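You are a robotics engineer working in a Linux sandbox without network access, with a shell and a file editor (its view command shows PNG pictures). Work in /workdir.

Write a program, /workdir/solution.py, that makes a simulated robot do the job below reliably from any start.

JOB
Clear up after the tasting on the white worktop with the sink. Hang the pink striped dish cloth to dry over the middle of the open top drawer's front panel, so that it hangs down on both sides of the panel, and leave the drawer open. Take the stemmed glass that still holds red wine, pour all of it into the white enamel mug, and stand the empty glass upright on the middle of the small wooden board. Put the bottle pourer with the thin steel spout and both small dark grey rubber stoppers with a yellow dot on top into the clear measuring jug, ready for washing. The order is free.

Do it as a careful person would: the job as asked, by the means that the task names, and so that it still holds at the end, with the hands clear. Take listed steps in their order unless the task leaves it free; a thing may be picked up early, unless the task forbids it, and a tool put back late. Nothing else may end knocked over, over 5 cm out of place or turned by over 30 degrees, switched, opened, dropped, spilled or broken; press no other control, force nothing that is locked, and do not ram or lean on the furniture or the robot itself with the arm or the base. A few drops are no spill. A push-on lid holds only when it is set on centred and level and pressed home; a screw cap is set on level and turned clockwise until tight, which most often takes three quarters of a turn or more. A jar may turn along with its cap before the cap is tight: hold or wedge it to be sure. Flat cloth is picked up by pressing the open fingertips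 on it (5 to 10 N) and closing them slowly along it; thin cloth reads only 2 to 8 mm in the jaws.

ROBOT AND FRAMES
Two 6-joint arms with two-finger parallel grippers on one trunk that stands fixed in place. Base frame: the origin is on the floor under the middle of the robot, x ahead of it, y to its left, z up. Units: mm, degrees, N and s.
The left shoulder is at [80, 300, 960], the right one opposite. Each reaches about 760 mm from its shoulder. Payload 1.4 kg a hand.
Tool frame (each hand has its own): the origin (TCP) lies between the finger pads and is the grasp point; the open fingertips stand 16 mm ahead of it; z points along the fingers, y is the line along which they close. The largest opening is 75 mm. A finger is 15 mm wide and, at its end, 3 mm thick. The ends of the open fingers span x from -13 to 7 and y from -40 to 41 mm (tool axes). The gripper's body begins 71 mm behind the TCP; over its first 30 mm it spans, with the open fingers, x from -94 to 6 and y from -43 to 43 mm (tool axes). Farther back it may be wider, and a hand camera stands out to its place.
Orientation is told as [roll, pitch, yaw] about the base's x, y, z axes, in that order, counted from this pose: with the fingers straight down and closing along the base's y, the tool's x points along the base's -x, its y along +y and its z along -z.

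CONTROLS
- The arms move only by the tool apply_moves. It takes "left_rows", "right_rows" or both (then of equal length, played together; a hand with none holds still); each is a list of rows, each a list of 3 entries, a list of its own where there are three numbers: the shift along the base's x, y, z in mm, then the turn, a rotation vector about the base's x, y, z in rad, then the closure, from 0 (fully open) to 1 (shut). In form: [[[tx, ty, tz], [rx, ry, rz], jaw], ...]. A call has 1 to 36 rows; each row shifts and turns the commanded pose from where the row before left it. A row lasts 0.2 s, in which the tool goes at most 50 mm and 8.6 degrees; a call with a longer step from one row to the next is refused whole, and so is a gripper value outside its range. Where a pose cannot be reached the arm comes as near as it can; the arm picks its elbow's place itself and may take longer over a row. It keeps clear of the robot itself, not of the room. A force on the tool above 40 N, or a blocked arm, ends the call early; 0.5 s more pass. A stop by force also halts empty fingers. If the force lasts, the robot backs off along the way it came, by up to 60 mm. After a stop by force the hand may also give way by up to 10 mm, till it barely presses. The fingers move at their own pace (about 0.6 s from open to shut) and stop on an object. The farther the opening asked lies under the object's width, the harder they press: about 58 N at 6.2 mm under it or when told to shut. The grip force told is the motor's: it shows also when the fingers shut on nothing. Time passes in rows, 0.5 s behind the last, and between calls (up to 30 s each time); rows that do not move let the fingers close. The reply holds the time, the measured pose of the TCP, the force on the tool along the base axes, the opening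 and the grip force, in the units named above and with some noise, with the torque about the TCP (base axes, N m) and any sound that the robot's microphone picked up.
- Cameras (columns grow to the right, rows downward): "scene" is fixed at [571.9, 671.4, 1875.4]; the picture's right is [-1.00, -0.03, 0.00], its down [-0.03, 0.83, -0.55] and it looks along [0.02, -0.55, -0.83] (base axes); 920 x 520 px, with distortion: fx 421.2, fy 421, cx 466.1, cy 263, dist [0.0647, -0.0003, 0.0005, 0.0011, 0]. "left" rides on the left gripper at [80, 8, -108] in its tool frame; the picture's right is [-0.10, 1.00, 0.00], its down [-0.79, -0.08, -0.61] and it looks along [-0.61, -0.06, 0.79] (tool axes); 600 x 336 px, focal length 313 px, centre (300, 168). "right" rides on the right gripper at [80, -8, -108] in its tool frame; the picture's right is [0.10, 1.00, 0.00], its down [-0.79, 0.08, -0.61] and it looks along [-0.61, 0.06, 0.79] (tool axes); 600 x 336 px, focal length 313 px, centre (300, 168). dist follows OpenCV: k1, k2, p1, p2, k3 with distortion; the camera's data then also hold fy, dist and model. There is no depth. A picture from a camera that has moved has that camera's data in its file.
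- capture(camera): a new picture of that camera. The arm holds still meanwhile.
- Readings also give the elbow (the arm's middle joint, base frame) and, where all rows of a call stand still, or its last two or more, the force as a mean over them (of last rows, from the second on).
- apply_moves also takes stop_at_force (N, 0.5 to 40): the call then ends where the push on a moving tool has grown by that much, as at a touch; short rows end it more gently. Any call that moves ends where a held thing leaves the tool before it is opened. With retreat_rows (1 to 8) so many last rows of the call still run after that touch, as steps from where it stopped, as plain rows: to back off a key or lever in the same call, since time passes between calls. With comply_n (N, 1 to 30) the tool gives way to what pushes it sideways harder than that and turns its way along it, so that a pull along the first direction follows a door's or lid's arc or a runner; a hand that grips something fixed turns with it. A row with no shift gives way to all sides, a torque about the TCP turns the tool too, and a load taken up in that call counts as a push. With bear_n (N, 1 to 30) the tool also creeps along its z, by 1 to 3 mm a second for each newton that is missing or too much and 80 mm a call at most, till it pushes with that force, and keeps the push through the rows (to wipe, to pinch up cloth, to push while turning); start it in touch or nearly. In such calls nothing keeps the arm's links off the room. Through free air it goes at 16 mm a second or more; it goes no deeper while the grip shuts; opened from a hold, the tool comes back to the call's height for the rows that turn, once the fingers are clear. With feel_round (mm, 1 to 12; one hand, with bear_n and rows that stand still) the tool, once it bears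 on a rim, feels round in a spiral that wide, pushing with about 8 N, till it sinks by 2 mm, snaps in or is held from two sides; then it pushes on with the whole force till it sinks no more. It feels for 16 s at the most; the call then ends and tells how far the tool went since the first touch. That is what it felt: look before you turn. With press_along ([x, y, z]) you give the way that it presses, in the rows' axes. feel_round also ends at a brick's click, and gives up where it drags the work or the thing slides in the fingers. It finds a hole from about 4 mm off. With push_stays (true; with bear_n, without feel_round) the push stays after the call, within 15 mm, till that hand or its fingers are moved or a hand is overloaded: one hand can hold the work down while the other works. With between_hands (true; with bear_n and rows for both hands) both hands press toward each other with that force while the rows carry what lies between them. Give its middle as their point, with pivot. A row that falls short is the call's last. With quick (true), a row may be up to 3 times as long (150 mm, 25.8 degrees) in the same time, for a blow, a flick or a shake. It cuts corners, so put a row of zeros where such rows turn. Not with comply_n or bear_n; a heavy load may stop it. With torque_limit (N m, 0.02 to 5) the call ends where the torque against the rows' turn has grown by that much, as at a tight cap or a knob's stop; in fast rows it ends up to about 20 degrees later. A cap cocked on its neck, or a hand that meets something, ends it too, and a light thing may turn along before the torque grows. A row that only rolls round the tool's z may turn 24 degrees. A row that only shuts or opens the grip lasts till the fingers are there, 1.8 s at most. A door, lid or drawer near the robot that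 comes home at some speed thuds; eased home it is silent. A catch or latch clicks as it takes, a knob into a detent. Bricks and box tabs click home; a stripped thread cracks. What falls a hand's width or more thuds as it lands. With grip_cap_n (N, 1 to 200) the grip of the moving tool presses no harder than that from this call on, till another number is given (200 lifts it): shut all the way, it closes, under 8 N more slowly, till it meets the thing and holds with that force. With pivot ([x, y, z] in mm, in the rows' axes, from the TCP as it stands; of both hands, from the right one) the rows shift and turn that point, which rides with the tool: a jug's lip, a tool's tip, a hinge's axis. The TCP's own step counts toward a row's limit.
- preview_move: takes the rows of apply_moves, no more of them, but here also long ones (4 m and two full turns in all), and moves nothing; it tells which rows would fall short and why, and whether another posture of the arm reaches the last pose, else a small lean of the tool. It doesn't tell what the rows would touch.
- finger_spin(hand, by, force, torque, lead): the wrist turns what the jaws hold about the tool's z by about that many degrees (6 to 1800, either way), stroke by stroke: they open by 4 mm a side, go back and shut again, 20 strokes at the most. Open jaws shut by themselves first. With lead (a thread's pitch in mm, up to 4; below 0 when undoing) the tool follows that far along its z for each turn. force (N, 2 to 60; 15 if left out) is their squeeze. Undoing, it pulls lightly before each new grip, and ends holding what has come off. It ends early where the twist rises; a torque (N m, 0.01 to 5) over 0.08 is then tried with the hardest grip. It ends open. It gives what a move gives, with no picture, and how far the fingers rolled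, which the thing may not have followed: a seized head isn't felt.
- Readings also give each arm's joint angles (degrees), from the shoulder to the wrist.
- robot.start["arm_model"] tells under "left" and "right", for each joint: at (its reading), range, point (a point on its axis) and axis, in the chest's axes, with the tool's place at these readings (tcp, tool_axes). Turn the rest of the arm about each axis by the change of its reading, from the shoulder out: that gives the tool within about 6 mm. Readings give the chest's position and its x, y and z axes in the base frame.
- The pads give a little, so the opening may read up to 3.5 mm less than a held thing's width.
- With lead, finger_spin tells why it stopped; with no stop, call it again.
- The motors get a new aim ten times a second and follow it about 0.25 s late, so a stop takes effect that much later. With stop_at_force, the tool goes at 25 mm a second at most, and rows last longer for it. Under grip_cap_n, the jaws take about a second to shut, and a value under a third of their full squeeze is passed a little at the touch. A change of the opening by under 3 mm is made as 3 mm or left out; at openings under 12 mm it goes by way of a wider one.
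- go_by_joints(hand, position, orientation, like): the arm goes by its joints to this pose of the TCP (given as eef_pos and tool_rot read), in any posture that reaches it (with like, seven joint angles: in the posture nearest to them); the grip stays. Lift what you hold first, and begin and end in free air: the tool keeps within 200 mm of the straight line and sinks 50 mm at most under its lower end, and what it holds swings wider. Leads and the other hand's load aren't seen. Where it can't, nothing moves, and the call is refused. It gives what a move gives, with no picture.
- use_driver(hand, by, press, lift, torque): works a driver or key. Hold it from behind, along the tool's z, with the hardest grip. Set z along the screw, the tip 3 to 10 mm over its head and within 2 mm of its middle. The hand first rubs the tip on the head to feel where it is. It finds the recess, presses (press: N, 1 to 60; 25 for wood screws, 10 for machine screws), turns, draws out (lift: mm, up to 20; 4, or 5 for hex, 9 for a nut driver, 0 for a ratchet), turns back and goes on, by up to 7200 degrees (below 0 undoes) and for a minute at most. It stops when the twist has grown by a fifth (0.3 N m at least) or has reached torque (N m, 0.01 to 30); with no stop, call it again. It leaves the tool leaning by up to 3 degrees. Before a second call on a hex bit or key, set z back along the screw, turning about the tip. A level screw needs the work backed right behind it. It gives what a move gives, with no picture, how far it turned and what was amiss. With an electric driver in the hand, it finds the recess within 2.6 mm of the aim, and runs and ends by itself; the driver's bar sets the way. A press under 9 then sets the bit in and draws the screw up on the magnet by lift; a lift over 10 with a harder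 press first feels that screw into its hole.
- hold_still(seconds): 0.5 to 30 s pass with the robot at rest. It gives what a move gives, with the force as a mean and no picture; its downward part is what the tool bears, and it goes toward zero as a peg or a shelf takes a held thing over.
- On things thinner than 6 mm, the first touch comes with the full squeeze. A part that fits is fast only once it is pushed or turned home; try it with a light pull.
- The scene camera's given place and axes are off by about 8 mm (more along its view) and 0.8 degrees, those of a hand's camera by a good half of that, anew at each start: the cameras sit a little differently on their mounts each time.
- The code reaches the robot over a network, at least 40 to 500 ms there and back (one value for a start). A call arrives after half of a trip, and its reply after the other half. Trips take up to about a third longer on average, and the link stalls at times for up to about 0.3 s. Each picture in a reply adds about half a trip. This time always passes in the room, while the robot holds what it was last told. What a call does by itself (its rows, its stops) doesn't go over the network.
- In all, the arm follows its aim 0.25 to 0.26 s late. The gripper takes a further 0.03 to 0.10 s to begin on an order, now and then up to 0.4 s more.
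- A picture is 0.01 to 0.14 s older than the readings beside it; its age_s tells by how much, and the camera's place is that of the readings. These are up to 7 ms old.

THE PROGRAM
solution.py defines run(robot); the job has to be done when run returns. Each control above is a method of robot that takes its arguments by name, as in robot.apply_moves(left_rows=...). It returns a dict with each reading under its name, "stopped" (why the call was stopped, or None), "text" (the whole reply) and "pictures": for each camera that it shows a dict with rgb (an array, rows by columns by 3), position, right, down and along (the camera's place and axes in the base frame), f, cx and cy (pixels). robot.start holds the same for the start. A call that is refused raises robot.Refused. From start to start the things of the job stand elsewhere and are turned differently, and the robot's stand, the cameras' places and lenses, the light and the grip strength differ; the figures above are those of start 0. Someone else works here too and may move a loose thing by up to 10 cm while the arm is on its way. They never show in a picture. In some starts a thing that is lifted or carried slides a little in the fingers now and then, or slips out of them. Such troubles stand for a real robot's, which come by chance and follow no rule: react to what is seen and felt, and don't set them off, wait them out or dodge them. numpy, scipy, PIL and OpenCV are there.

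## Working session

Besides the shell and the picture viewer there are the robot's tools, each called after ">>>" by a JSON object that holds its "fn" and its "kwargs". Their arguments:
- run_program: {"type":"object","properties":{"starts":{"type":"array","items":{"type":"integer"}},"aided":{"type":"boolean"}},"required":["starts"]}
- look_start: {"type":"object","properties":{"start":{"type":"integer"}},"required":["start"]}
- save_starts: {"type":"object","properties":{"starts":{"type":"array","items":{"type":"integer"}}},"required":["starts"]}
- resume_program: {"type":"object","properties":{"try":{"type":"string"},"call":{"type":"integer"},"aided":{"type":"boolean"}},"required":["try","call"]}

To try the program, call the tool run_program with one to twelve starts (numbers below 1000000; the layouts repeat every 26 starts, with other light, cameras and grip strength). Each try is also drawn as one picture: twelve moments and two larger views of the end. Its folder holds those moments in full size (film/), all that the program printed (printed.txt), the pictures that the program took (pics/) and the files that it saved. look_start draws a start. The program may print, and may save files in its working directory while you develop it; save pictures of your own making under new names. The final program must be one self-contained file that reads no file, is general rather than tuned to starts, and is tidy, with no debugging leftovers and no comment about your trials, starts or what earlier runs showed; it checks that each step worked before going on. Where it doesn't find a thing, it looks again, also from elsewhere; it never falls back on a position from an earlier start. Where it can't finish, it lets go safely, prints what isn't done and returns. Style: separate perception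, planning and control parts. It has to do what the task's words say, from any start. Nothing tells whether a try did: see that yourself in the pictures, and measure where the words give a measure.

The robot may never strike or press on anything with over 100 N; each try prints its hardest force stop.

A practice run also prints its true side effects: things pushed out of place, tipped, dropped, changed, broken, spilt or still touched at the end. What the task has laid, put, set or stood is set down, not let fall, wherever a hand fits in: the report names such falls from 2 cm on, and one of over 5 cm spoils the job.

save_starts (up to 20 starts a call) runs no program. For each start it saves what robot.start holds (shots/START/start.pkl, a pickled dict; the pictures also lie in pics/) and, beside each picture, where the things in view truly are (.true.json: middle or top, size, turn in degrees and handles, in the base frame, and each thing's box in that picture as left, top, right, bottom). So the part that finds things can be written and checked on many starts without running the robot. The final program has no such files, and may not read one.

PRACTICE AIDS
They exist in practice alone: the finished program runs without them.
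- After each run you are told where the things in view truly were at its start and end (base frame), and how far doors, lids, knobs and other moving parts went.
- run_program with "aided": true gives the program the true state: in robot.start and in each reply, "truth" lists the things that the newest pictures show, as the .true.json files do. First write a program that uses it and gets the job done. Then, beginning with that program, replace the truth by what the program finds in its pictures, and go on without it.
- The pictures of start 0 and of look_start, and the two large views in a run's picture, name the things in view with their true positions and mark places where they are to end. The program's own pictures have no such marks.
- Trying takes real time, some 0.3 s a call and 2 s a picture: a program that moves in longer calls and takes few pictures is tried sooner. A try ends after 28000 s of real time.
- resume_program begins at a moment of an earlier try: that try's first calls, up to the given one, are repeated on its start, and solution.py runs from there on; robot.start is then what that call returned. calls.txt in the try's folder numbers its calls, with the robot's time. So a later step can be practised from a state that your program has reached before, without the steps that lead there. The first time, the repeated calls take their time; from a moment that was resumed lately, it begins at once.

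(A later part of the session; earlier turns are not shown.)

```bash
cd /workdir; ls; wc -l src/*.py; cat build.sh; cat src/a_model.py src/a_things.py src/b_view.py
```

```text
__pycache__
build.sh
calls.py
ds.py
e1.py
e10.py
e11.py
e12.py
e13.py
e14.py
e15.py
e16.py
e17.py
e18.py
e19.py
e2.py
e20.py
e21.py
e22.py
e23.py
e24.py
e25.py
e3.py
e4.py
e5.py
e6.py
e7.py
e8.py
e9.py
ed.py
gt.py
gt2.py
head.py
kin.py
lagq.py
lib.py
mont.py
p1.py
p2.py
p3.py
pics
runs
shots
slides.py
solution.py
src
src_bak_013
start0
t1.py
t2.py
t3.py
t4.py
t5.py
t6.py
tab.py
v
wid.py
x1.py
x2.py
x3.py
x4.py
x5.py
x6.py
x7.py
  200 src/a_model.py
  226 src/a_things.py
  166 src/b_view.py
  301 src/c_find.py
  272 src/d_plan.py
   34 src/dev_log.py
  180 src/e_ctrl.py
  388 src/f_job.py
 1767 total
#!/bin/bash
# build.sh [dev files...]
cd /workdir; cat src/[a-f]_*.py > lib.py; cat lib.py "$@" > solution.py; python3 -m py_compile solution.py
"""Clear up after a wine tasting: hang the cloth, empty the glass, collect the small parts.

Parts: geometry and arm model, perception, planning, control, and the job itself.
Lengths are in mm and angles in degrees unless a name or a comment says otherwise.
"""
from collections import Counter, namedtuple
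from functools import cached_property
from itertools import product

import cv2
import numpy as np
from scipy.optimize import least_squares
from scipy.spatial import ConvexHull
from scipy.spatial.transform import Rotation

# ======================================================================================
# Geometry and arm model
# ======================================================================================

WORKTOP_Z = 910.0
UP = np.array([0.0, 0.0, 1.0])
FINGERS_DOWN = np.diag([-1.0, 1.0, -1.0])
FULL_OPENING = 75.0
FINGERTIPS = np.array([[5.8, -39.4, 16.0], [5.8, 39.4, 16.0]])
CAMERA_PLACE = {"left": np.array([80.0, 8.0, -108.0]), "right": np.array([80.0, -8.0, -108.0])}


class StepFailed(Exception):
    """A step of the job could not be done."""


def unit(vector):
    vector = np.asarray(vector, float)
    return vector / np.linalg.norm(vector, axis=-1, keepdims=True)


def turn(vector):
    """Rotation matrix of a rotation vector in degrees."""
    return cv2.Rodrigues(np.radians(np.asarray(vector, float)))[0]


def turn_vector(rotation):
    """Rotation vector, in degrees, of a rotation matrix."""
    return np.degrees(Rotation.from_matrix(rotation).as_rotvec())


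def tool_rotation(yaw, pitch, roll=0.0):
    """Tool axes with the fingers raised by pitch from straight down, toward the heading yaw."""
    return turn([0, 0, yaw]) @ turn([0, -pitch, 0]) @ FINGERS_DOWN @ turn([0, 0, roll])


def heading(yaw):
    return np.array([np.cos(np.radians(yaw)), np.sin(np.radians(yaw)), 0.0])


def bearing(vector):
    return float(np.degrees(np.arctan2(vector[1], vector[0])))


def on_level(point, z):
    return np.array([point[0], point[1], z], float)


def ground_distance(a, b):
    return float(np.hypot(a[0] - b[0], a[1] - b[1]))


class Pose:
    """A position and a rotation matrix."""

    def __init__(self, position, rotation):
        self.position = np.array(position, float)
        self.rotation = np.array(rotation, float)

    def __matmul__(self, other):
        return Pose(self.to_world(other.position), self.rotation @ other.rotation)

    def inverse(self):
        return Pose(-self.position @ self.rotation, self.rotation.T)

    def to_world(self, points):
        return np.asarray(points, float) @ self.rotation.T + self.position

    def to_local(self, points):
        return (np.asarray(points, float) - self.position) @ self.rotation

    def shifted(self, shift):
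        return Pose(self.position + shift, self.rotation)

    def step_to(self, other):
        """Shift and rotation vector that lead to the other pose."""
        return other.position - self.position, turn_vector(other.rotation @ self.rotation.T)

    def toward(self, other, share):
        shift, swing = self.step_to(other)
        return Pose(self.position + share * shift, turn(share * swing) @ self.rotation)


def read_pose(reply, side):
    rotation = Rotation.from_euler("xyz", reply[side + "_tool_rot"], degrees=True).as_matrix()
    return Pose(reply[side + "_eef_pos"], rotation @ FINGERS_DOWN)


def picture_pose(picture):
    axes = np.array([picture["right"], picture["down"], picture["along"]], float).T
    return Pose(picture["position"], Rotation.from_matrix(axes).as_matrix())


class ArmModel:
    """Kinematics of one arm, and the errors that lie between its readings and the truth."""

    JOINTS, ELBOW = [0, 1, 3, 4, 5, 6], 2
    OFFSET, SAG, SHIFT = slice(0, 6), slice(6, 9), slice(9, 12)
    MOUNT_SHIFT, MOUNT_TURN = slice(12, 15), slice(15, 18)
    USUAL_ERROR = np.r_[0, -0.6, 0, 0, 0, 0, 0.5, 0.3, 0.6, np.zeros(9)]
    ERROR_SPREAD = np.r_[0.5, 0.6, 0.6, 4, 3, 4, 0.2, 0.3, 0.6, 30, 20, 15, 3, 3, 5, 0.3, 0.3, 0.3]

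    def __init__(self, start, side):
        data = start["arm_model"][side]
        chest = Pose(start["chest position"], np.array(start["chest axes"]).T)
        self.side = side
        self.home = np.array(data["at"], float)[self.JOINTS]
        self.limits = np.array(data["range"], float)[self.JOINTS]
        self.pivots = chest.to_world(np.array(data["point"])[self.JOINTS])
        self.axes = unit(np.array(data["axis"])[self.JOINTS] @ chest.rotation.T)
        self.home_pose = read_pose(start, side)
        camera = picture_pose(start["pictures"][side])
        self.mount = Pose(CAMERA_PLACE[side], self.home_pose.rotation.T @ camera.rotation)
        self.reading_bias = camera.position - self.home_pose.to_world(self.mount.position)
        self.error = self.USUAL_ERROR.copy()

    def _chain(self, joints):
        rotation, shift = np.eye(3), np.zeros(3)
        pivots, axes = np.empty((6, 3)), np.empty((6, 3))
        for i in range(6):
            pivots[i], axes[i] = rotation @ self.pivots[i] + shift, rotation @ self.axes[i]
            rotation = rotation @ turn(self.axes[i] * (joints[i] - self.home[i]))
            shift = pivots[i] - rotation @ self.pivots[i]
        return Pose(shift, rotation) @ self.home_pose, pivots, axes

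    def _true_chain(self, joints, error):
        pose, pivots, axes = self._chain(joints)
        lever = pose.to_world([-44.0, 0.0, -130.0]) - pivots[1:4]
        load = (axes[1:4, 1] * lever[:, 0] - axes[1:4, 0] * lever[:, 1]) / 300.0
        bent = joints + error[self.OFFSET]
        bent[1:4] += error[self.SAG] * load
        pose, pivots, axes = self._chain(bent)
        return pose.shifted(error[self.SHIFT]), pivots + error[self.SHIFT], axes

    def _solve(self, chain, goal, joints, margin):
        low, high = self.limits[:, 0] + margin, self.limits[:, 1] - margin
        joints = np.clip(joints, low, high)
        for _ in range(25):
            pose, pivots, axes = chain(joints)
            shift, swing = pose.step_to(goal)
            miss = np.r_[shift, 200.0 * np.radians(swing)]
            if np.linalg.norm(miss) < 0.1:
                return joints, True
            jacobian = np.vstack([np.cross(axes, pose.position - pivots).T, 200.0 * axes.T])
            damped = jacobian @ jacobian.T + 9.0 * np.eye(6)
            step = np.degrees(jacobian.T @ np.linalg.solve(damped, miss))
            joints = np.clip(joints + step * min(1.0, 25.0 / np.abs(step).max()), low, high)
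        return joints, False

    def reading_at(self, joints):
        """The tool pose that the robot reads at these joint angles."""
        return self._chain(joints)[0]

    def joints_of(self, reading, near):
        return self._solve(self._chain, reading, near, -10.0)[0]

    def joints_of_picture(self, picture, near):
        camera = picture_pose(picture).shifted(-self.reading_bias)
        return self.joints_of(camera @ self.mount.inverse(), near)

    def tool_at(self, joints, error=None):
        """Where the tool truly is at these joint angles."""
        return self._true_chain(joints, self.error if error is None else error)[0]

    def true_mount(self, error=None):
        error = self.error if error is None else error
        return self.mount @ Pose(error[self.MOUNT_SHIFT], turn(error[self.MOUNT_TURN]))

    def camera_at(self, joints, error=None):
        return self.tool_at(joints, error) @ self.true_mount(error)

    def joints_for(self, goal, near=None, margin=1.0):
        """Joint angles that truly bring the tool to the goal, or None if it is out of reach."""
        joints, found = self._solve(lambda q: self._true_chain(q, self.error), goal,
                                    self.home if near is None else near, margin)
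        return joints if found else None

    def torques(self, joints, weight):
        """Joint torques (N m) of a weight (N) at the tool."""
        pose, pivots, axes = self._chain(joints)
        return np.cross(axes, pose.position - pivots) @ (-weight * UP) / 1000.0

    def bearing_of(self, point):
        """Heading from the arm's base to a point."""
        return bearing(np.asarray(point)[:2] - self.pivots[0, :2] - self.error[self.SHIFT][:2])


# ======================================================================================
# What the things look like
# ======================================================================================

def ring(height, radius, count=6):
    return np.array([height * UP + radius * heading(yaw) for yaw in np.arange(count) * 360.0 / count])


class Shape:
    """A round thing, given by its profile of (height, radius) from the foot up.

    rings are circular edges as (height, radius, arc), where arc is the part that shows: "near",
    "far" or "all". marks are (colour, height, radius) of patches of colour round the axis.
    least_match is the match with the pictures from which it counts as seen.
    bulges are further profiles that a hand has to keep clear of; grip is the height to take it at.
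    """

    MARGIN = 60
    ARCS = {"near": np.linspace(-70, 70, 9), "far": np.linspace(110, 250, 9), "all": np.arange(7.5, 360, 15)}

    def __init__(self, name, profile, least_match, rings=(), marks=(), hollow=False, bulges=(),
                 flanks=None, grip=0.0):
        self.name, self.least_match, self.marks, self.grip = name, least_match, marks, grip * UP
        self.profile = np.array(profile, float)
        self.height, self.radius = self.profile.max(0)
        self.extent = np.hypot(self.height / 2, self.radius)
        self.rings = np.array([(z, r, np.radians(a)) for z, r, arc in rings for a in self.ARCS[arc]])
        self.flanks = self._flanks(*(flanks or (0.0, self.height)))
        self._distance = self._distance_table(hollow, bulges)

    def _flanks(self, lowest, highest):
        """(height, radius, slope) at even steps along the steep parts of the profile."""
        flanks = []
        for (z0, r0), (z1, r1) in zip(self.profile, self.profile[1:]):
            if z1 - z0 > 0.6 * abs(r1 - r0):
                count = int((z1 - z0) / (highest - lowest) * 20) + 1
                flanks += [(z0 + share * (z1 - z0), r0 + share * (r1 - r0), (r1 - r0) / (z1 - z0))
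                           for share in (np.arange(count) + 0.5) / count]
        return np.array([flank for flank in flanks if lowest <= flank[0] <= highest])

    def _distance_table(self, hollow, bulges):
        free = np.ones((int(self.height) + 2 * self.MARGIN, int(self.radius) + 2 * self.MARGIN), np.uint8)
        wall = [(0, 0), *self.profile] + ([] if hollow else [(self.height, 0)])
        lines = [np.round(np.array(line)[:, ::-1] + [0, self.MARGIN]).astype(np.int32)
                 for line in (wall, *bulges)]
        cv2.polylines(free, lines, False, 0)
        if not hollow:
            cv2.fillPoly(free, lines[:1], 0)
        return cv2.distanceTransform(free, cv2.DIST_L2, cv2.DIST_MASK_PRECISE)

    def distance(self, points):
        """Distance of points, given in the thing's frame, from its surface."""
        rows, columns = self._distance.shape
        row = np.clip(points[..., 2] + self.MARGIN + 0.5, 0, rows - 1).astype(int)
        column = np.minimum(np.hypot(points[..., 0], points[..., 1]) + 0.5, columns - 1).astype(int)
        return self._distance[row, column]

    def surface(self):
        """Points on its surface, in its own frame."""
        return np.vstack([ring(height, radius, 24) for height, radius in self.profile])

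    def outline(self, eyes):
        """For each eye, in the thing's frame: points on the edges it sees, and their directions."""
        away, facing = np.hypot(eyes[:, :1], eyes[:, 1:2]), np.arctan2(eyes[:, 1:2], eyes[:, :1])
        z, radius, slope = np.tile(self.flanks, (2, 1)).T
        graze = np.arccos(np.clip((radius + slope * (eyes[:, 2:] - z)) / away, -1.0, 1.0))
        angle = facing + graze * np.repeat([-1.0, 1.0], len(self.flanks))
        cos, sin, one = np.cos(angle), np.sin(angle), np.ones_like(angle)
        points = [np.stack([radius * cos, radius * sin, z * one], -1)]
        directions = [np.stack([slope * cos, slope * sin, one], -1)]
        z, radius, angle = self.rings.T
        cos, sin = np.cos(facing + angle), np.sin(facing + angle)
        points.append(np.stack([radius * cos, radius * sin, z + 0 * cos], -1))
        directions.append(np.stack([-sin, cos, 0 * cos], -1))
        return np.hstack(points), np.hstack(directions)

    def patches(self):
        """Colours with the points, in its own frame, that show them."""
        return [(colour, ring(z, radius)) for colour, z, radius in self.marks]


class Board(Shape):
    """The small wooden board: a flat box, which a hand treats as a disc."""

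    HALF = np.array([80.0, 50.0])

    def __init__(self):
        super().__init__("board", [(0, 90), (10, 90)], 0.2)

    def outline(self, eyes):
        points, directions = [], []
        for axis, side in product((0, 1), (-1, 1)):
            along, out = np.eye(3)[1 - axis], side * np.eye(3)[axis]
            edge = self.HALF[axis] * out + np.outer(np.linspace(-0.9, 0.9, 9) * self.HALF[1 - axis], along)
            far_side = eyes @ out < self.HALF[axis]
            points.append(edge + (far_side * self.height)[:, None, None] * UP)
            directions.append(np.broadcast_to(along, points[-1].shape))
        return np.hstack(points), np.hstack(directions)

    def patches(self):
        return [("wood", np.array([(x, y, self.height) for x in (-70, -25, 25, 70) for y in (-40, 0, 40)]))]


class Fallen:
    """A small round thing that lies tipped over toward its x; its foot is under its body."""

    MARGIN = Shape.MARGIN

    def __init__(self, shape, tilt, body, rings):
        self.name, self.least_match = shape.name, 0.23
        self.upright = Shape(shape.name, shape.profile, 0.0, [(z, radius, "all") for z, radius in rings])
        rotation = turn([0, tilt, 0])
        lowest = (shape.surface() @ rotation[2]).min()
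        self.frame = Pose([-body * rotation[0, 2], 0.0, -lowest], rotation)
        self.grip = self.frame.to_world(body * UP)
        self.height, self.radius = self.surface()[:, 2].max(), shape.radius
        self.extent = np.linalg.norm(self.surface() - self.height / 2 * UP, axis=1).max()

    def distance(self, points):
        return self.upright.distance(self.frame.to_local(points))

    def surface(self):
        return self.frame.to_world(self.upright.surface())

    def outline(self, eyes):
        """As for a Shape; edges that it hides itself, or that run toward the eye, are put out of sight."""
        eyes = self.frame.to_local(eyes)
        points, directions = self.upright.outline(eyes)
        toward = unit(eyes[:, None] - points)
        hidden = np.abs((toward * unit(directions)).sum(-1)) > 0.85
        for step in (6.0, 12.0, 18.0, 24.0, 30.0):
            ahead = points + step * toward
            radius = np.interp(ahead[..., 2], *self.upright.profile.T, left=0.0, right=0.0)
            hidden |= np.hypot(ahead[..., 0], ahead[..., 1]) < radius - 1.0
        return self.frame.to_world(points) + 1e5 * hidden[..., None] * UP, directions @ self.frame.rotation.T

    def patches(self):
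        return [("dim", self.grip + ring(0.0, 7.0))]


class Fixture:
    """Furniture, given by straight edges as (first end, last end, number of points on it)."""

    def __init__(self, name, edges):
        self.name, self.least_match, self.height = name, 0.15, 0.0
        self.points = np.vstack([np.linspace(a, b, count) for a, b, count in edges])
        self.directions = np.vstack([[unit(np.subtract(b, a))] * count for a, b, count in edges])

    def outline(self, eyes):
        return (np.broadcast_to(part, (len(eyes), *part.shape)) for part in (self.points, self.directions))

    def patches(self):
        return []


GLASS_PROFILE = [(0, 33.5), (2, 33.5), (8, 4.5), (57, 4.5), (68, 22), (83, 28.5), (100, 32), (125, 30),
                 (152, 23.5)]
GLASS_RINGS = [(1, 33.5, "all"), (152, 23.5, "all")]
GLASS = Shape("glass", GLASS_PROFILE, 0.07, GLASS_RINGS, marks=[("wine", 76, 14)], grip=98)
EMPTY_GLASS = Shape("glass", GLASS_PROFILE, 0.07, GLASS_RINGS, grip=98)
MUG = Shape(
    "mug", [(0, 41), (5, 42), (80, 43)], 0.07,
    rings=[(1, 41, "near"), (79, 42, "all")], marks=[("white", 40, 25), ("line", 79, 42)])
STOPPER = Shape(
    "stopper", [(0, 10.5), (18, 10.5), (18, 17), (29, 17), (34, 5)], 0.15,
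    rings=[(0, 10.5, "near"), (29, 17, "far")], marks=[("dark", 18, 8), ("yellow", 33, 1.5)], grip=25)
POURER = Shape(
    "pourer", [(2, 10), (25, 10), (25, 16), (30, 16), (33, 5), (73, 3)], 0.15,
    rings=[(2, 10, "near"), (25, 16, "near"), (30, 16, "far")], marks=[("light", 31, 9), ("black", 8, 5)],
    bulges=[[(33, 5), (73, 11)]], flanks=(0, 42), grip=29)
JUG = Shape(
    "jug", [(1, 49), (146, 60)], 0.12, rings=[(1, 49, "all"), (146, 60, "all")], hollow=True,
    bulges=[[(120, 57), (146, 72), (146, 57)]])
BOARD = Board()
LUMP = Shape("lump", [(3, 9), (9, 14), (16, 16), (23, 14), (29, 9)], 0.0,
             rings=[(7, 13, "near"), (25, 13, "far")], marks=[("dim", 16, 7)])
FALLEN = {"stopper": [Fallen(STOPPER, tilt, 20, [(0, 10.5), (18, 17), (29, 17)]) for tilt in (71, 180)],
          "pourer": [Fallen(POURER, 76, 22, [(2, 10), (25, 16), (30, 16)])]}

CLOTH_LENGTH = 300.0
PANEL_TOP_Z, PANEL_WIDTH, PANEL_THICKNESS, PANEL_HEIGHT = 878.0, 594.0, 19.0, 135.0
PANEL = Fixture("drawer", [
    ((-9.5, -280, 0), (-9.5, 280, 0), 14), ((9.5, -280, 0), (9.5, 280, 0), 14),
    ((-9.5, -280, -PANEL_HEIGHT), (-9.5, 280, -PANEL_HEIGHT), 10),
    ((-9.5, -297, -10), (-9.5, -297, -125), 10), ((-9.5, 297, -10), (-9.5, 297, -125), 10),
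    ((-43, -95, -67), (-43, 95, -67), 6), ((-43, -95, -79), (-43, 95, -79), 6)])
WORKTOP_EDGE = Fixture("worktop", [((0, -500, z), (0, 600, z), 45) for z in (0, -30)])


class Thing:
    """A shape at a pose: that of its foot in the room, or in the tool's frame while it is held."""

    def __init__(self, shape, pose, match=1.0):
        self.shape, self.pose, self.match = shape, pose, match

    @property
    def foot(self):
        return self.pose.position

    @property
    def top(self):
        return self.pose.to_world(self.shape.height * UP)

    @property
    def middle(self):
        return self.pose.to_world(self.shape.height / 2 * UP)

    @property
    def grip(self):
        return self.pose.to_world(self.shape.grip)

    @property
    def is_seen(self):
        return self.match >= self.shape.least_match

    def seen_from(self, frame):
        return Thing(self.shape, frame.inverse() @ self.pose)

    def carried_by(self, frame):
        return Thing(self.shape, frame @ self.pose)


def standing(shape, place, z=WORKTOP_Z, match=1.0):
    return Thing(shape, Pose(on_level(place, z), np.eye(3)), match)


# ======================================================================================
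# Perception: pictures and calibration
# ======================================================================================

def finger_corners(opening, side):
    """Corners of the wedge of one finger (side is -1 or 1) in the tool frame."""
    inner = opening / 2.0
    corners = [(x, inner + y, z) for x, y, z in (
        (6, 0, 16), (6, 3, 16), (-10, 0, 16), (-10, 3, 16), (-24, 0, -14), (-24, 6, -14),
        (6, 0, -58), (6, 25, -58), (-52, 0, -42), (-52, 16, -42))]
    return np.array(corners, float) * [1, side, 1]


def box_corners(xs, ys, zs):
    return np.array([(x, y, z) for x in xs for y in ys for z in zs], float)


def gripper_parts(opening):
    """Convex parts of the gripper, each as its corners in the tool frame."""
    parts = [box_corners((-94, 6), (-43, 43), (-86, -66))]
    for side in (-1, 1):
        inner = side * opening / 2.0
        parts.append(finger_corners(opening, side))
        parts.append(np.vstack([box_corners((-94, 6), (inner, inner + side * 25), (-68, -56)),
                                box_corners((-52,), (inner, inner + side * 16), (-42,))]))
    return parts


class View:
    """A picture of a hand's camera, with the arm's joint angles and the camera's true pose."""

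    def __init__(self, picture, joints, pose):
        self.rgb, self.joints, self.pose = np.ascontiguousarray(picture["rgb"]), joints, pose
        self.focal = float(picture["f"])
        self.centre = np.array([picture["cx"], picture["cy"]]) - 0.5
        self.hidden = np.zeros(self.rgb.shape[:2], np.uint8)

    @cached_property
    def colours(self):
        return {name: mask.astype(np.float32) for name, mask in colour_masks(self.rgb).items()}

    @cached_property
    def edges(self):
        return edge_fields(self.rgb)

    @cached_property
    def segments(self):
        """Straight edges: normals of their planes of sight, middle rays and lengths in pixels."""
        found = cv2.createLineSegmentDetector().detect(cv2.cvtColor(self.rgb, cv2.COLOR_RGB2GRAY))[0]
        ends = np.zeros((0, 2, 2)) if found is None else found.reshape(-1, 2, 2).astype(float)
        lengths = np.linalg.norm(ends[:, 0] - ends[:, 1], axis=1)
        keep = (lengths > 16) & self.shows(ends.mean(1), 3)
        first, last = self.rays(ends[keep, 0]), self.rays(ends[keep, 1])
        return unit(np.cross(first, last)), unit(first + last), lengths[keep]

    def project(self, points, pose=None):
        """Pixels of points; those behind the camera land far outside the picture."""
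        local = (pose or self.pose).to_local(points)
        return np.clip(local[..., :2] / np.maximum(local[..., 2:], 1.0), -3, 3) * self.focal + self.centre

    def rays(self, pixels):
        """Directions of sight of pixels, in the camera's axes."""
        return unit(np.c_[(pixels - self.centre) / self.focal, np.ones(len(pixels))])

    def hide(self, corners, margin):
        """Mark the pixels covered by a convex body as showing nothing of the room."""
        hull = cv2.convexHull(np.round(self.project(corners)).astype(np.int32))
        cv2.fillConvexPoly(self.hidden, hull, 1)
        cv2.polylines(self.hidden, [hull], True, 1, 2 * int(margin) + 1)

    def shows(self, pixels, border=2):
        """Whether pixels lie in the picture and are not hidden by the robot."""
        height, width = self.hidden.shape
        x, y = pixels[..., 0], pixels[..., 1]
        inside = (x >= border) & (x <= width - 1 - border) & (y >= border) & (y <= height - 1 - border)
        rows, columns = np.clip(y + 0.5, 0, height - 1), np.clip(x + 0.5, 0, width - 1)
        return inside & (self.hidden[rows.astype(int), columns.astype(int)] == 0)


def edge_misalignment(view, rotation):
    """For each straight edge, its angle from the nearest axis of the room."""
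    normals, middles, _ = view.segments
    across = np.sqrt(np.maximum(1 - (middles @ rotation.T) ** 2, 0.02))
    angles = np.degrees(normals @ rotation.T / across)
    return angles[np.arange(len(angles)), np.abs(angles).argmin(1)]


def edge_residuals(view, rotation, tolerance):
    """Misalignments in units of their spread, bounded so that stray edges do not pull."""
    lengths = view.segments[2]
    scaled = edge_misalignment(view, rotation) / np.hypot(tolerance, 20.0 / lengths)
    return np.sqrt(np.minimum(lengths, 150.0) / 60.0) * scaled / np.sqrt(1 + scaled ** 2 / 2)


def find_fingertips(views, arm):
    """Pixels of the two open fingertips: what stays dark in all of a hand's pictures."""
    brightest = np.max([view.rgb.max(2) for view in views], axis=0)
    zoom, reach = 4, 28
    tips = []
    for x, y in np.round(views[0].project(FINGERTIPS, arm.mount)).astype(int):
        patch = brightest[y - reach:y + reach + 8, x - reach:x + reach]
        patch = cv2.resize(patch, None, fx=zoom, fy=zoom, interpolation=cv2.INTER_CUBIC)
        level = 0.55 * np.percentile(patch, 5) + 0.45 * np.percentile(patch, 70)
        dark = cv2.morphologyEx((patch < level).astype(np.uint8), cv2.MORPH_OPEN, np.ones((5, 5)))
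        labels = cv2.connectedComponents(dark)[1]
        finger = np.bincount(labels[-1], minlength=2)[1:].argmax() + 1
        rows, columns = np.nonzero(labels == finger)
        if len(rows) == 0 or rows.min() == 0:
            return None
        tip = np.array([columns[rows < rows.min() + 10].mean() + 0.5, rows.min()]) / zoom - 0.5
        tips.append(tip + [x - reach, y - reach])
    return np.array(tips)


def search_wrist_offsets(arm, views):
    """Coarse search for the wrist's joint offsets that square the pictures with the room."""
    steps = np.arange(-9.0, 9.1, 1.5)
    grid = np.stack(np.meshgrid(steps, steps, steps), -1).reshape(-1, 3)
    cost = ((grid / 5.0) ** 2).sum(1)
    for view in views:
        rotation = arm.camera_at(view.joints, arm.USUAL_ERROR).rotation
        probes = [arm.camera_at(view.joints, arm.USUAL_ERROR + np.eye(18)[k]) for k in (3, 4, 5)]
        axes = np.array([turn_vector(probe.rotation @ rotation.T) for probe in probes])
        cost += [np.sum(edge_residuals(view, turn(offsets @ axes) @ rotation, 1.2) ** 2)
                 for offsets in grid]
    return grid[cost.argmin()]


def fit_arm(arm, views, fingertips, tolerance, sightings=(), slack=1.0):
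    """Fit the arm's errors to the room's edges, the fingertips and sightings of things.

    A sighting is (view, thing, point, pixel); a thing may lie about slack from its given place.
    """
    things = list(dict.fromkeys(sighting[1] for sighting in sightings))

    def residuals(values):
        error, moves = values[:18], dict(zip(things, values[18:].reshape(-1, 2)))
        poses = {view: arm.camera_at(view.joints, error) for view in views}
        parts = [(error - arm.USUAL_ERROR) / arm.ERROR_SPREAD, values[18:] / slack,
                 (arm.tool_at(arm.home, error).position - arm.home_pose.position) / 6.0]
        parts += [edge_residuals(view, pose.rotation, tolerance) for view, pose in poses.items()]
        if fingertips is not None:
            parts.append((views[0].project(FINGERTIPS, arm.true_mount(error)) - fingertips).ravel() / 0.7)
        for view, thing, point, pixel in sightings:
            miss = view.project(point + [*moves[thing], 0.0], poses[view]) - pixel
            parts.append(miss / (1 + miss @ miss / 4) ** 0.35)
        return np.concatenate(parts)

    scale = np.r_[arm.ERROR_SPREAD, np.full(2 * len(things), slack)]
    start = np.r_[arm.error, np.zeros(2 * len(things))]
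    arm.error = least_squares(residuals, start, x_scale=scale, ftol=1e-4, max_nfev=20).x[:18]
    for view in views:
        view.pose = arm.camera_at(view.joints)


def calibrate_arm(arm, views):
    """Find the arm's errors from its pictures of the room; returns the fingertips' pixels."""
    fingertips = find_fingertips(views, arm)
    arm.error = arm.USUAL_ERROR.copy()
    arm.error[3:6] = search_wrist_offsets(arm, views)
    arm.error[arm.SHIFT] = arm.home_pose.position - arm.tool_at(arm.home).position
    for tolerance in (1.0, 0.4):
        fit_arm(arm, views, fingertips, tolerance)
    return fingertips
```

```bash
cd /workdir; cat src/c_find.py
```

```text
# ======================================================================================
# Perception: finding the things
# ======================================================================================

JUG_LEANS = [(x, y, 0) for x in (-1.2, 0, 1.2) for y in (-2.4, -1.2, 0, 1.2)]


def colour_masks(rgb):
    """Where a picture shows each colour of interest, judged against the white of the worktop."""
    smooth = cv2.GaussianBlur(rgb, (0, 0), 0.7).astype(np.float32)
    bright = smooth.max(2)
    pale = (bright - smooth.min(2) < 0.25 * bright) & (bright > 70)
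    white = np.percentile(smooth[pale], 80, axis=0) if pale.sum() > 2000 else np.array([210, 200, 190])
    hue, saturation, value = cv2.split(cv2.cvtColor(smooth / np.float32(white), cv2.COLOR_RGB2HSV))
    red = (hue > 335) | (hue < 16)
    return {
        "dark": (value < 0.45) & (saturation * value < 0.08),
        "black": value < 0.22,
        "dim": value < 0.7,
        "light": value > 0.42,
        "line": cv2.morphologyEx(cv2.dilate(-value, np.ones((5, 5))), cv2.MORPH_TOPHAT, np.ones((11, 11))) > 0.3,
        "wine": (value < 0.36) & (saturation > 0.35) & red,
        "white": (value > 0.55) & (saturation < 0.16),
        "yellow": (hue > 28) & (hue < 64) & (saturation > 0.5) & (value > 0.35),
        "wood": (hue > 17) & (hue < 42) & (saturation > 0.33) & (value > 0.42),
        "pink": ((hue > 315) | (hue < 2)) & (saturation > 0.12) & (saturation < 0.6) & (value > 0.42),
    }


def edge_fields(rgb):
    """Edge directions as doubled angles, with faint and strong edges weighted nearly alike."""
    levels = cv2.GaussianBlur(np.log(rgb.astype(np.float32) + 25.0), (0, 0), 0.8)
    gx, gy = cv2.Scharr(levels, cv2.CV_32F, 1, 0), cv2.Scharr(levels, cv2.CV_32F, 0, 1)
    energy = (gx * gx + gy * gy).sum(2)
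    field = np.dstack([(gy * gy - gx * gx).sum(2), -2 * (gx * gy).sum(2)])
    floor = 3.0 * np.median(energy) + 1e-4
    sharp = field / (energy + floor)[..., None]
    crisp = field / (cv2.dilate(energy, np.ones((5, 5))) + floor)[..., None]
    field = 0.4 * sharp + 0.6 * crisp
    surround = cv2.GaussianBlur(field, (0, 0), 7.0)
    return {"sharp": cv2.GaussianBlur(field, (0, 0), 0.9) - 0.7 * surround,
            "broad": 1.6 * (cv2.GaussianBlur(field, (0, 0), 2.6) - 0.7 * surround)}


def sample(image, pixels):
    """Values of a float image at pixels of shape (rows, columns, 2)."""
    return cv2.remap(image, pixels.astype(np.float32), None, cv2.INTER_LINEAR)


def evidence(shape, view, rotation, places, field):
    """For each place: summed edge agreement, edge points in sight, and the same per colour."""
    points, directions = shape.outline((view.pose.position - places) @ rotation)
    points = points @ rotation.T + places[:, None]
    pixels = view.project(points)
    dx, dy = np.moveaxis(view.project(points + directions @ rotation.T) - pixels, -1, 0)
    found = sample(view.edges[field], pixels)
    agreement = (found[..., 0] * (dx * dx - dy * dy) + found[..., 1] * 2 * dx * dy) / (dx * dx + dy * dy + 1e-9)
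    seen = view.shows(pixels)
    parts = [((agreement * seen).mean(1), seen.mean(1))]
    for colour, spots in shape.patches():
        pixels = view.project(spots @ rotation.T + places[:, None])
        seen = view.shows(pixels)
        parts.append(((sample(view.colours[colour], pixels) * seen).mean(1), seen.mean(1)))
    return np.array(parts)


def match(shape, views, rotation, places, field="sharp"):
    """How well the shape at each place agrees with the pictures, from 0 to about 1."""
    total = sum(evidence(shape, view, rotation, places, field) for view in views)
    means = total[:, 0] / np.maximum(total[:, 1] + 0.04 * len(views), 0.6)
    return means[0] * np.prod(np.minimum(0.3 + means[1:], 1.0), axis=0)


def grid(*axes):
    return np.stack(np.meshgrid(*axes, indexing="ij"), -1).reshape(-1, len(axes))


def refine(thing, views, reach=8.0, turns=((0, 0, 0),)):
    """The best match within reach of the thing's place, trying these turns about its middle too."""
    best = Thing(thing.shape, thing.pose, -1.0)
    for span in (reach, reach / 3):
        steps, middle = np.linspace(-span, span, 9), best.middle
        for rotation in (turn(swing) @ thing.pose.rotation for swing in turns):
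            foot = on_level(middle - rotation[:, 2] * thing.shape.height / 2, thing.foot[2])
            places = foot + grid(steps, steps, [0.0])
            scores = match(thing.shape, views, rotation, places)
            if scores.max() > best.match:
                best = Thing(thing.shape, Pose(places[scores.argmax()], rotation), scores.max())
    return best


def sight(view, thing, reach=8.0):
    """The thing, shifted across the line of sight to where one picture shows it."""
    line = unit(thing.middle - view.pose.position)
    sideways = unit(np.cross(line, view.pose.rotation[:, 1]))
    steps = np.linspace(-reach, reach, 29)
    places = thing.foot + grid(steps, steps) @ [sideways, np.cross(line, sideways)]
    scores = match(thing.shape, [view], thing.pose.rotation, places)
    return Thing(thing.shape, Pose(places[scores.argmax()], thing.pose.rotation), scores.max())


def sight_in_hand(view, held, tool):
    """A held thing in the tool's frame, slid or tilted between the fingers if a picture clearly shows so."""
    slides, tilts = np.arange(-8.0, 33.0), np.arange(-16.0, 17.0, 2.0)
    shifts = grid(slides, [-1.0, 0.0, 1.0], [-2.0, 0.0, 2.0]) @ tool.rotation.T
    poses = [Pose(np.zeros(3), turn([0, tilt, 0])) @ held.pose for tilt in tilts]
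    scores = np.array([match(held.shape, [view], (tool @ pose).rotation, (tool @ pose).position + shifts)
                       for pose in poses]).reshape(len(tilts), len(slides), -1).max(2)
    unmoved = scores[np.abs(tilts) <= 2.0][:, np.abs(slides) <= 2.0].max()
    if scores.max() < max(1.4 * unmoved, held.shape.least_match):
        return held
    tilt, slide = np.unravel_index(scores.argmax(), scores.shape)
    return Thing(held.shape, poses[tilt].shifted([slides[slide], 0.0, 0.0]))


def slid_down(held, width):
    """A held thing in the tool's frame, slid down its axis until it fits between the fingers."""
    if isinstance(held.shape, Fallen):
        return held
    slides = np.arange(held.shape.height)
    radii = np.interp(held.pose.to_local(np.zeros(3))[2] + slides, *held.shape.profile.T, right=0.0)
    slide = slides[np.argmax(2.0 * radii <= width + 1.5)]
    return Thing(held.shape, held.pose.shifted(-slide * held.pose.rotation[:, 2]))


def search_round(thing, views, reach, step, least=0.0):
    """The best match on the thing's level, between least and reach from its place."""
    steps = np.arange(-reach, reach + step / 2, step)
    shifts = grid(steps, steps, [0.0])
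    places = thing.foot + shifts[np.linalg.norm(shifts, axis=1) >= least]
    scores = match(thing.shape, views, thing.pose.rotation, places)
    return Thing(thing.shape, Pose(places[scores.argmax()], thing.pose.rotation), scores.max())


def is_in_place(thing, view):
    """Whether a picture shows the thing where it was found, and nothing more like it nearby."""
    here = refine(thing, [view])
    return here.is_seen and here.match > search_round(thing, [view], 120.0, 3.0, 14.0).match


def share_in_sight(view, thing):
    return evidence(thing.shape, view, thing.pose.rotation, thing.foot[None], "sharp")[0, 1, 0]


def sight_things(views, things):
    """Where each picture shows each thing that it has well in sight, as sightings for fit_arm."""
    pairs = [(view, thing, sight(view, thing)) for view, thing in product(views, things)
             if share_in_sight(view, thing) > 0.7]
    return [(view, thing, thing.middle, view.project(seen.middle))
            for view, thing, seen in pairs if seen.match > 0.18]


def candidates(shape, views, places, rotations=(np.eye(3),), count=4, apart=20.0):
    """The best few matches among these places and rotations, refined, the best first."""
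    scores = np.array([match(shape, views, rotation, places, "broad") for rotation in rotations])
    found = []
    for _ in range(count):
        which, where = np.unravel_index(scores.argmax(), scores.shape)
        found.append(refine(Thing(shape, Pose(places[where], rotations[which])), views))
        scores[:, np.linalg.norm(places - places[where], axis=1) < apart] = -np.inf
    return sorted(found, key=lambda thing: -thing.match)


def colour_share(views, colour, points):
    """For each point, the share of the pictures with it in sight that show the colour there."""
    hits, sights = 0.0, 0.0
    for view in views:
        pixels = view.project(points)
        seen = view.shows(pixels)
        hits = hits + seen * sample(view.colours[colour], pixels)
        sights = sights + seen
    return hits / np.maximum(sights, 1.0)


def worktop_places(front_x, step):
    """Places on the part of the worktop that the left arm serves."""
    return grid(np.arange(front_x, front_x + 330.0, step), np.arange(-170.0, 640.0, step), [WORKTOP_Z])


def with_colour(shape, views, places):
    """Those places where the pictures show the shape's last colour mark, or the likeliest."""
    if not shape.patches():
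        return places
    colour, spots = shape.patches()[-1]
    shares = colour_share(views, colour, places[:, None] + spots).mean(1)
    return places[shares >= 0.25 * shares.max()]


def free_places(shape, views, front_x, taken):
    """Places on the worktop that show the shape's colour and are clear of the things taken."""
    places = with_colour(shape, views, worktop_places(front_x, 3.0 if shape.radius < 20 else 5.0))
    for other in taken:
        apart = np.linalg.norm(places[:, :2] - other.foot[:2], axis=1)
        places = places[(apart > 0.8 * (shape.radius + other.shape.radius)) | (other.shape is BOARD)]
    return places


def find_round(shape, views, front_x, taken=()):
    """The best match for a round thing that stands on the worktop."""
    places = free_places(shape, views, front_x, taken)
    if len(places) == 0:
        return standing(shape, np.zeros(2), match=0.0)
    found = candidates(shape, views, places)[0]
    return refine(found, views, 5.0, JUG_LEANS) if shape is JUG else found


def find_fallen(name, views, front_x, taken):
    """The best match for a small part that has tipped over, tried where lumps of its size show."""
    lumps = candidates(LUMP, views, free_places(LUMP, views, front_x, taken), count=6)
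    steps = np.arange(-9.0, 10.0, 3.0)
    places = np.vstack([lump.foot + grid(steps, steps, [0.0]) for lump in lumps])
    rotations = [turn(yaw * UP) for yaw in range(0, 360, 20)]
    found = [thing for fallen in FALLEN[name] for thing in candidates(fallen, views, places, rotations, count=3)]
    return refine(max(found, key=lambda thing: thing.match), views, 4.0, [yaw * UP for yaw in range(-18, 19, 6)])


def find_board(views, front_x):
    places = worktop_places(front_x, 6.0)
    wood = colour_share(views, "wood", places[:, None] + BOARD.height * UP)[:, 0] > 0.6
    if not wood.any():
        return standing(BOARD, np.zeros(2), match=0.0)
    near = places[np.linalg.norm(places - np.median(places[wood], axis=0), axis=1) < 30.0]
    board = candidates(BOARD, views, near, [turn(yaw * UP) for yaw in range(0, 180, 5)], count=1)[0]
    return refine(board, views, turns=[yaw * UP for yaw in (-3, -2, -1, 0, 1, 2, 3)])


def find_worktop_edge(views):
    places = grid(np.arange(520.0, 680.0, 1.0), [0.0], [WORKTOP_Z])
    return float(places[match(WORKTOP_EDGE, views, np.eye(3), places).argmax(), 0])


def find_panel(views, front_x):
    """The open drawer's front panel; its foot is the middle of its top edge."""
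    places = grid(np.arange(front_x - 220.0, front_x - 30.0, 4.0), np.arange(-420.0, 0.0, 4.0), [PANEL_TOP_Z])
    return candidates(PANEL, views, places)[0]


def find_things(views, front_x, shapes):
    """Those of the shapes that the pictures show standing on the worktop."""
    things = []
    for shape in shapes:
        thing = find_board(views, front_x) if shape is BOARD else find_round(shape, views, front_x, things)
        if thing.is_seen:
            things.append(thing)
    return things


class Cloth:
    """The part of the cloth that lies on the worktop, as the points that it covers."""

    STEP = 4.0

    def __init__(self, views, front_x):
        xs, ys = np.arange(front_x - 22.0, front_x + 440.0, self.STEP), np.arange(-560.0, 160.0, self.STEP)
        self.grid = grid(xs, ys, [WORKTOP_Z + 1.0]).reshape(len(xs), len(ys), 3)
        count, labels, sizes, _ = cv2.connectedComponentsWithStats(self._cover(views, front_x))
        self.mask = labels == (1 + sizes[1:, cv2.CC_STAT_AREA].argmax() if count > 1 else -1)
        self.points = self.grid[self.mask]
        self.share = len(self.points) * self.STEP ** 2 / CLOTH_LENGTH ** 2

    def _cover(self, views, front_x):
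        pink = (colour_share(views, "pink", self.grid) > 0.5) & (self.grid[..., 0] > front_x)
        pink = cv2.medianBlur(pink.astype(np.uint8), 3)
        return cv2.morphologyEx(pink, cv2.MORPH_CLOSE, np.ones((9, 9)))

    def is_still_there(self, view):
        """Whether a near picture shows it where it was found."""
        near = view.shows(view.project(self.grid)) & (np.linalg.norm(self.grid - view.pose.position, axis=2) < 330)
        core = cv2.erode(self.mask.astype(np.uint8), np.ones((7, 7))) > 0
        around = cv2.dilate(self.mask.astype(np.uint8), np.ones((7, 7))) > 0
        pink = colour_share([view], "pink", self.grid) > 0.5
        return pink[near & core].sum() > 0.5 * (near & core).sum() and pink[near & ~around].sum() < 0.06 * pink[near].sum()

    def front_edge(self):
        """The middle of its edge toward the robot, the heading into it from there, and its length that way."""
        centre, size, angle = cv2.minAreaRect(self.points[:, :2].astype(np.float32))
        quarters = round(angle / 90.0)
        yaw, length = angle - 90.0 * quarters, size[quarters % 2]
        return on_level(centre, WORKTOP_Z) - heading(yaw) * length / 2, yaw, length


def hanging_cloth(view, panel):
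    """How far the cloth hangs down the panel's front, and how far its middle is from the panel's."""
    drops, sides = np.arange(6.0, 260.0, 4.0), np.arange(-300.0, 300.0, 4.0)
    points = panel + grid(-drops, sides, [0.0])[:, ::-1].reshape(len(drops), len(sides), 3)
    points[..., 0] -= np.minimum(12.0 + 0.55 * drops, 55.0)[:, None]
    pink = colour_share([view], "pink", points) > 0.5
    rows, columns = np.nonzero(pink & (pink.sum(1) > 10)[:, None])
    if len(rows) < 100:
        return 0.0, 0.0
    return float(drops[rows.max()]), float(np.mean(np.percentile(sides[columns], (2, 98))))


def colour_in(views, colour, thing, heights, radius):
    """The share of a disc round a thing's axis, at these heights, that shows the colour."""
    steps = np.linspace(-radius, radius, 9)
    points = grid(steps, steps, heights)
    points = thing.pose.to_world(points[np.hypot(points[:, 0], points[:, 1]) <= radius])
    return float(colour_share(views, colour, points[None]).mean())
```

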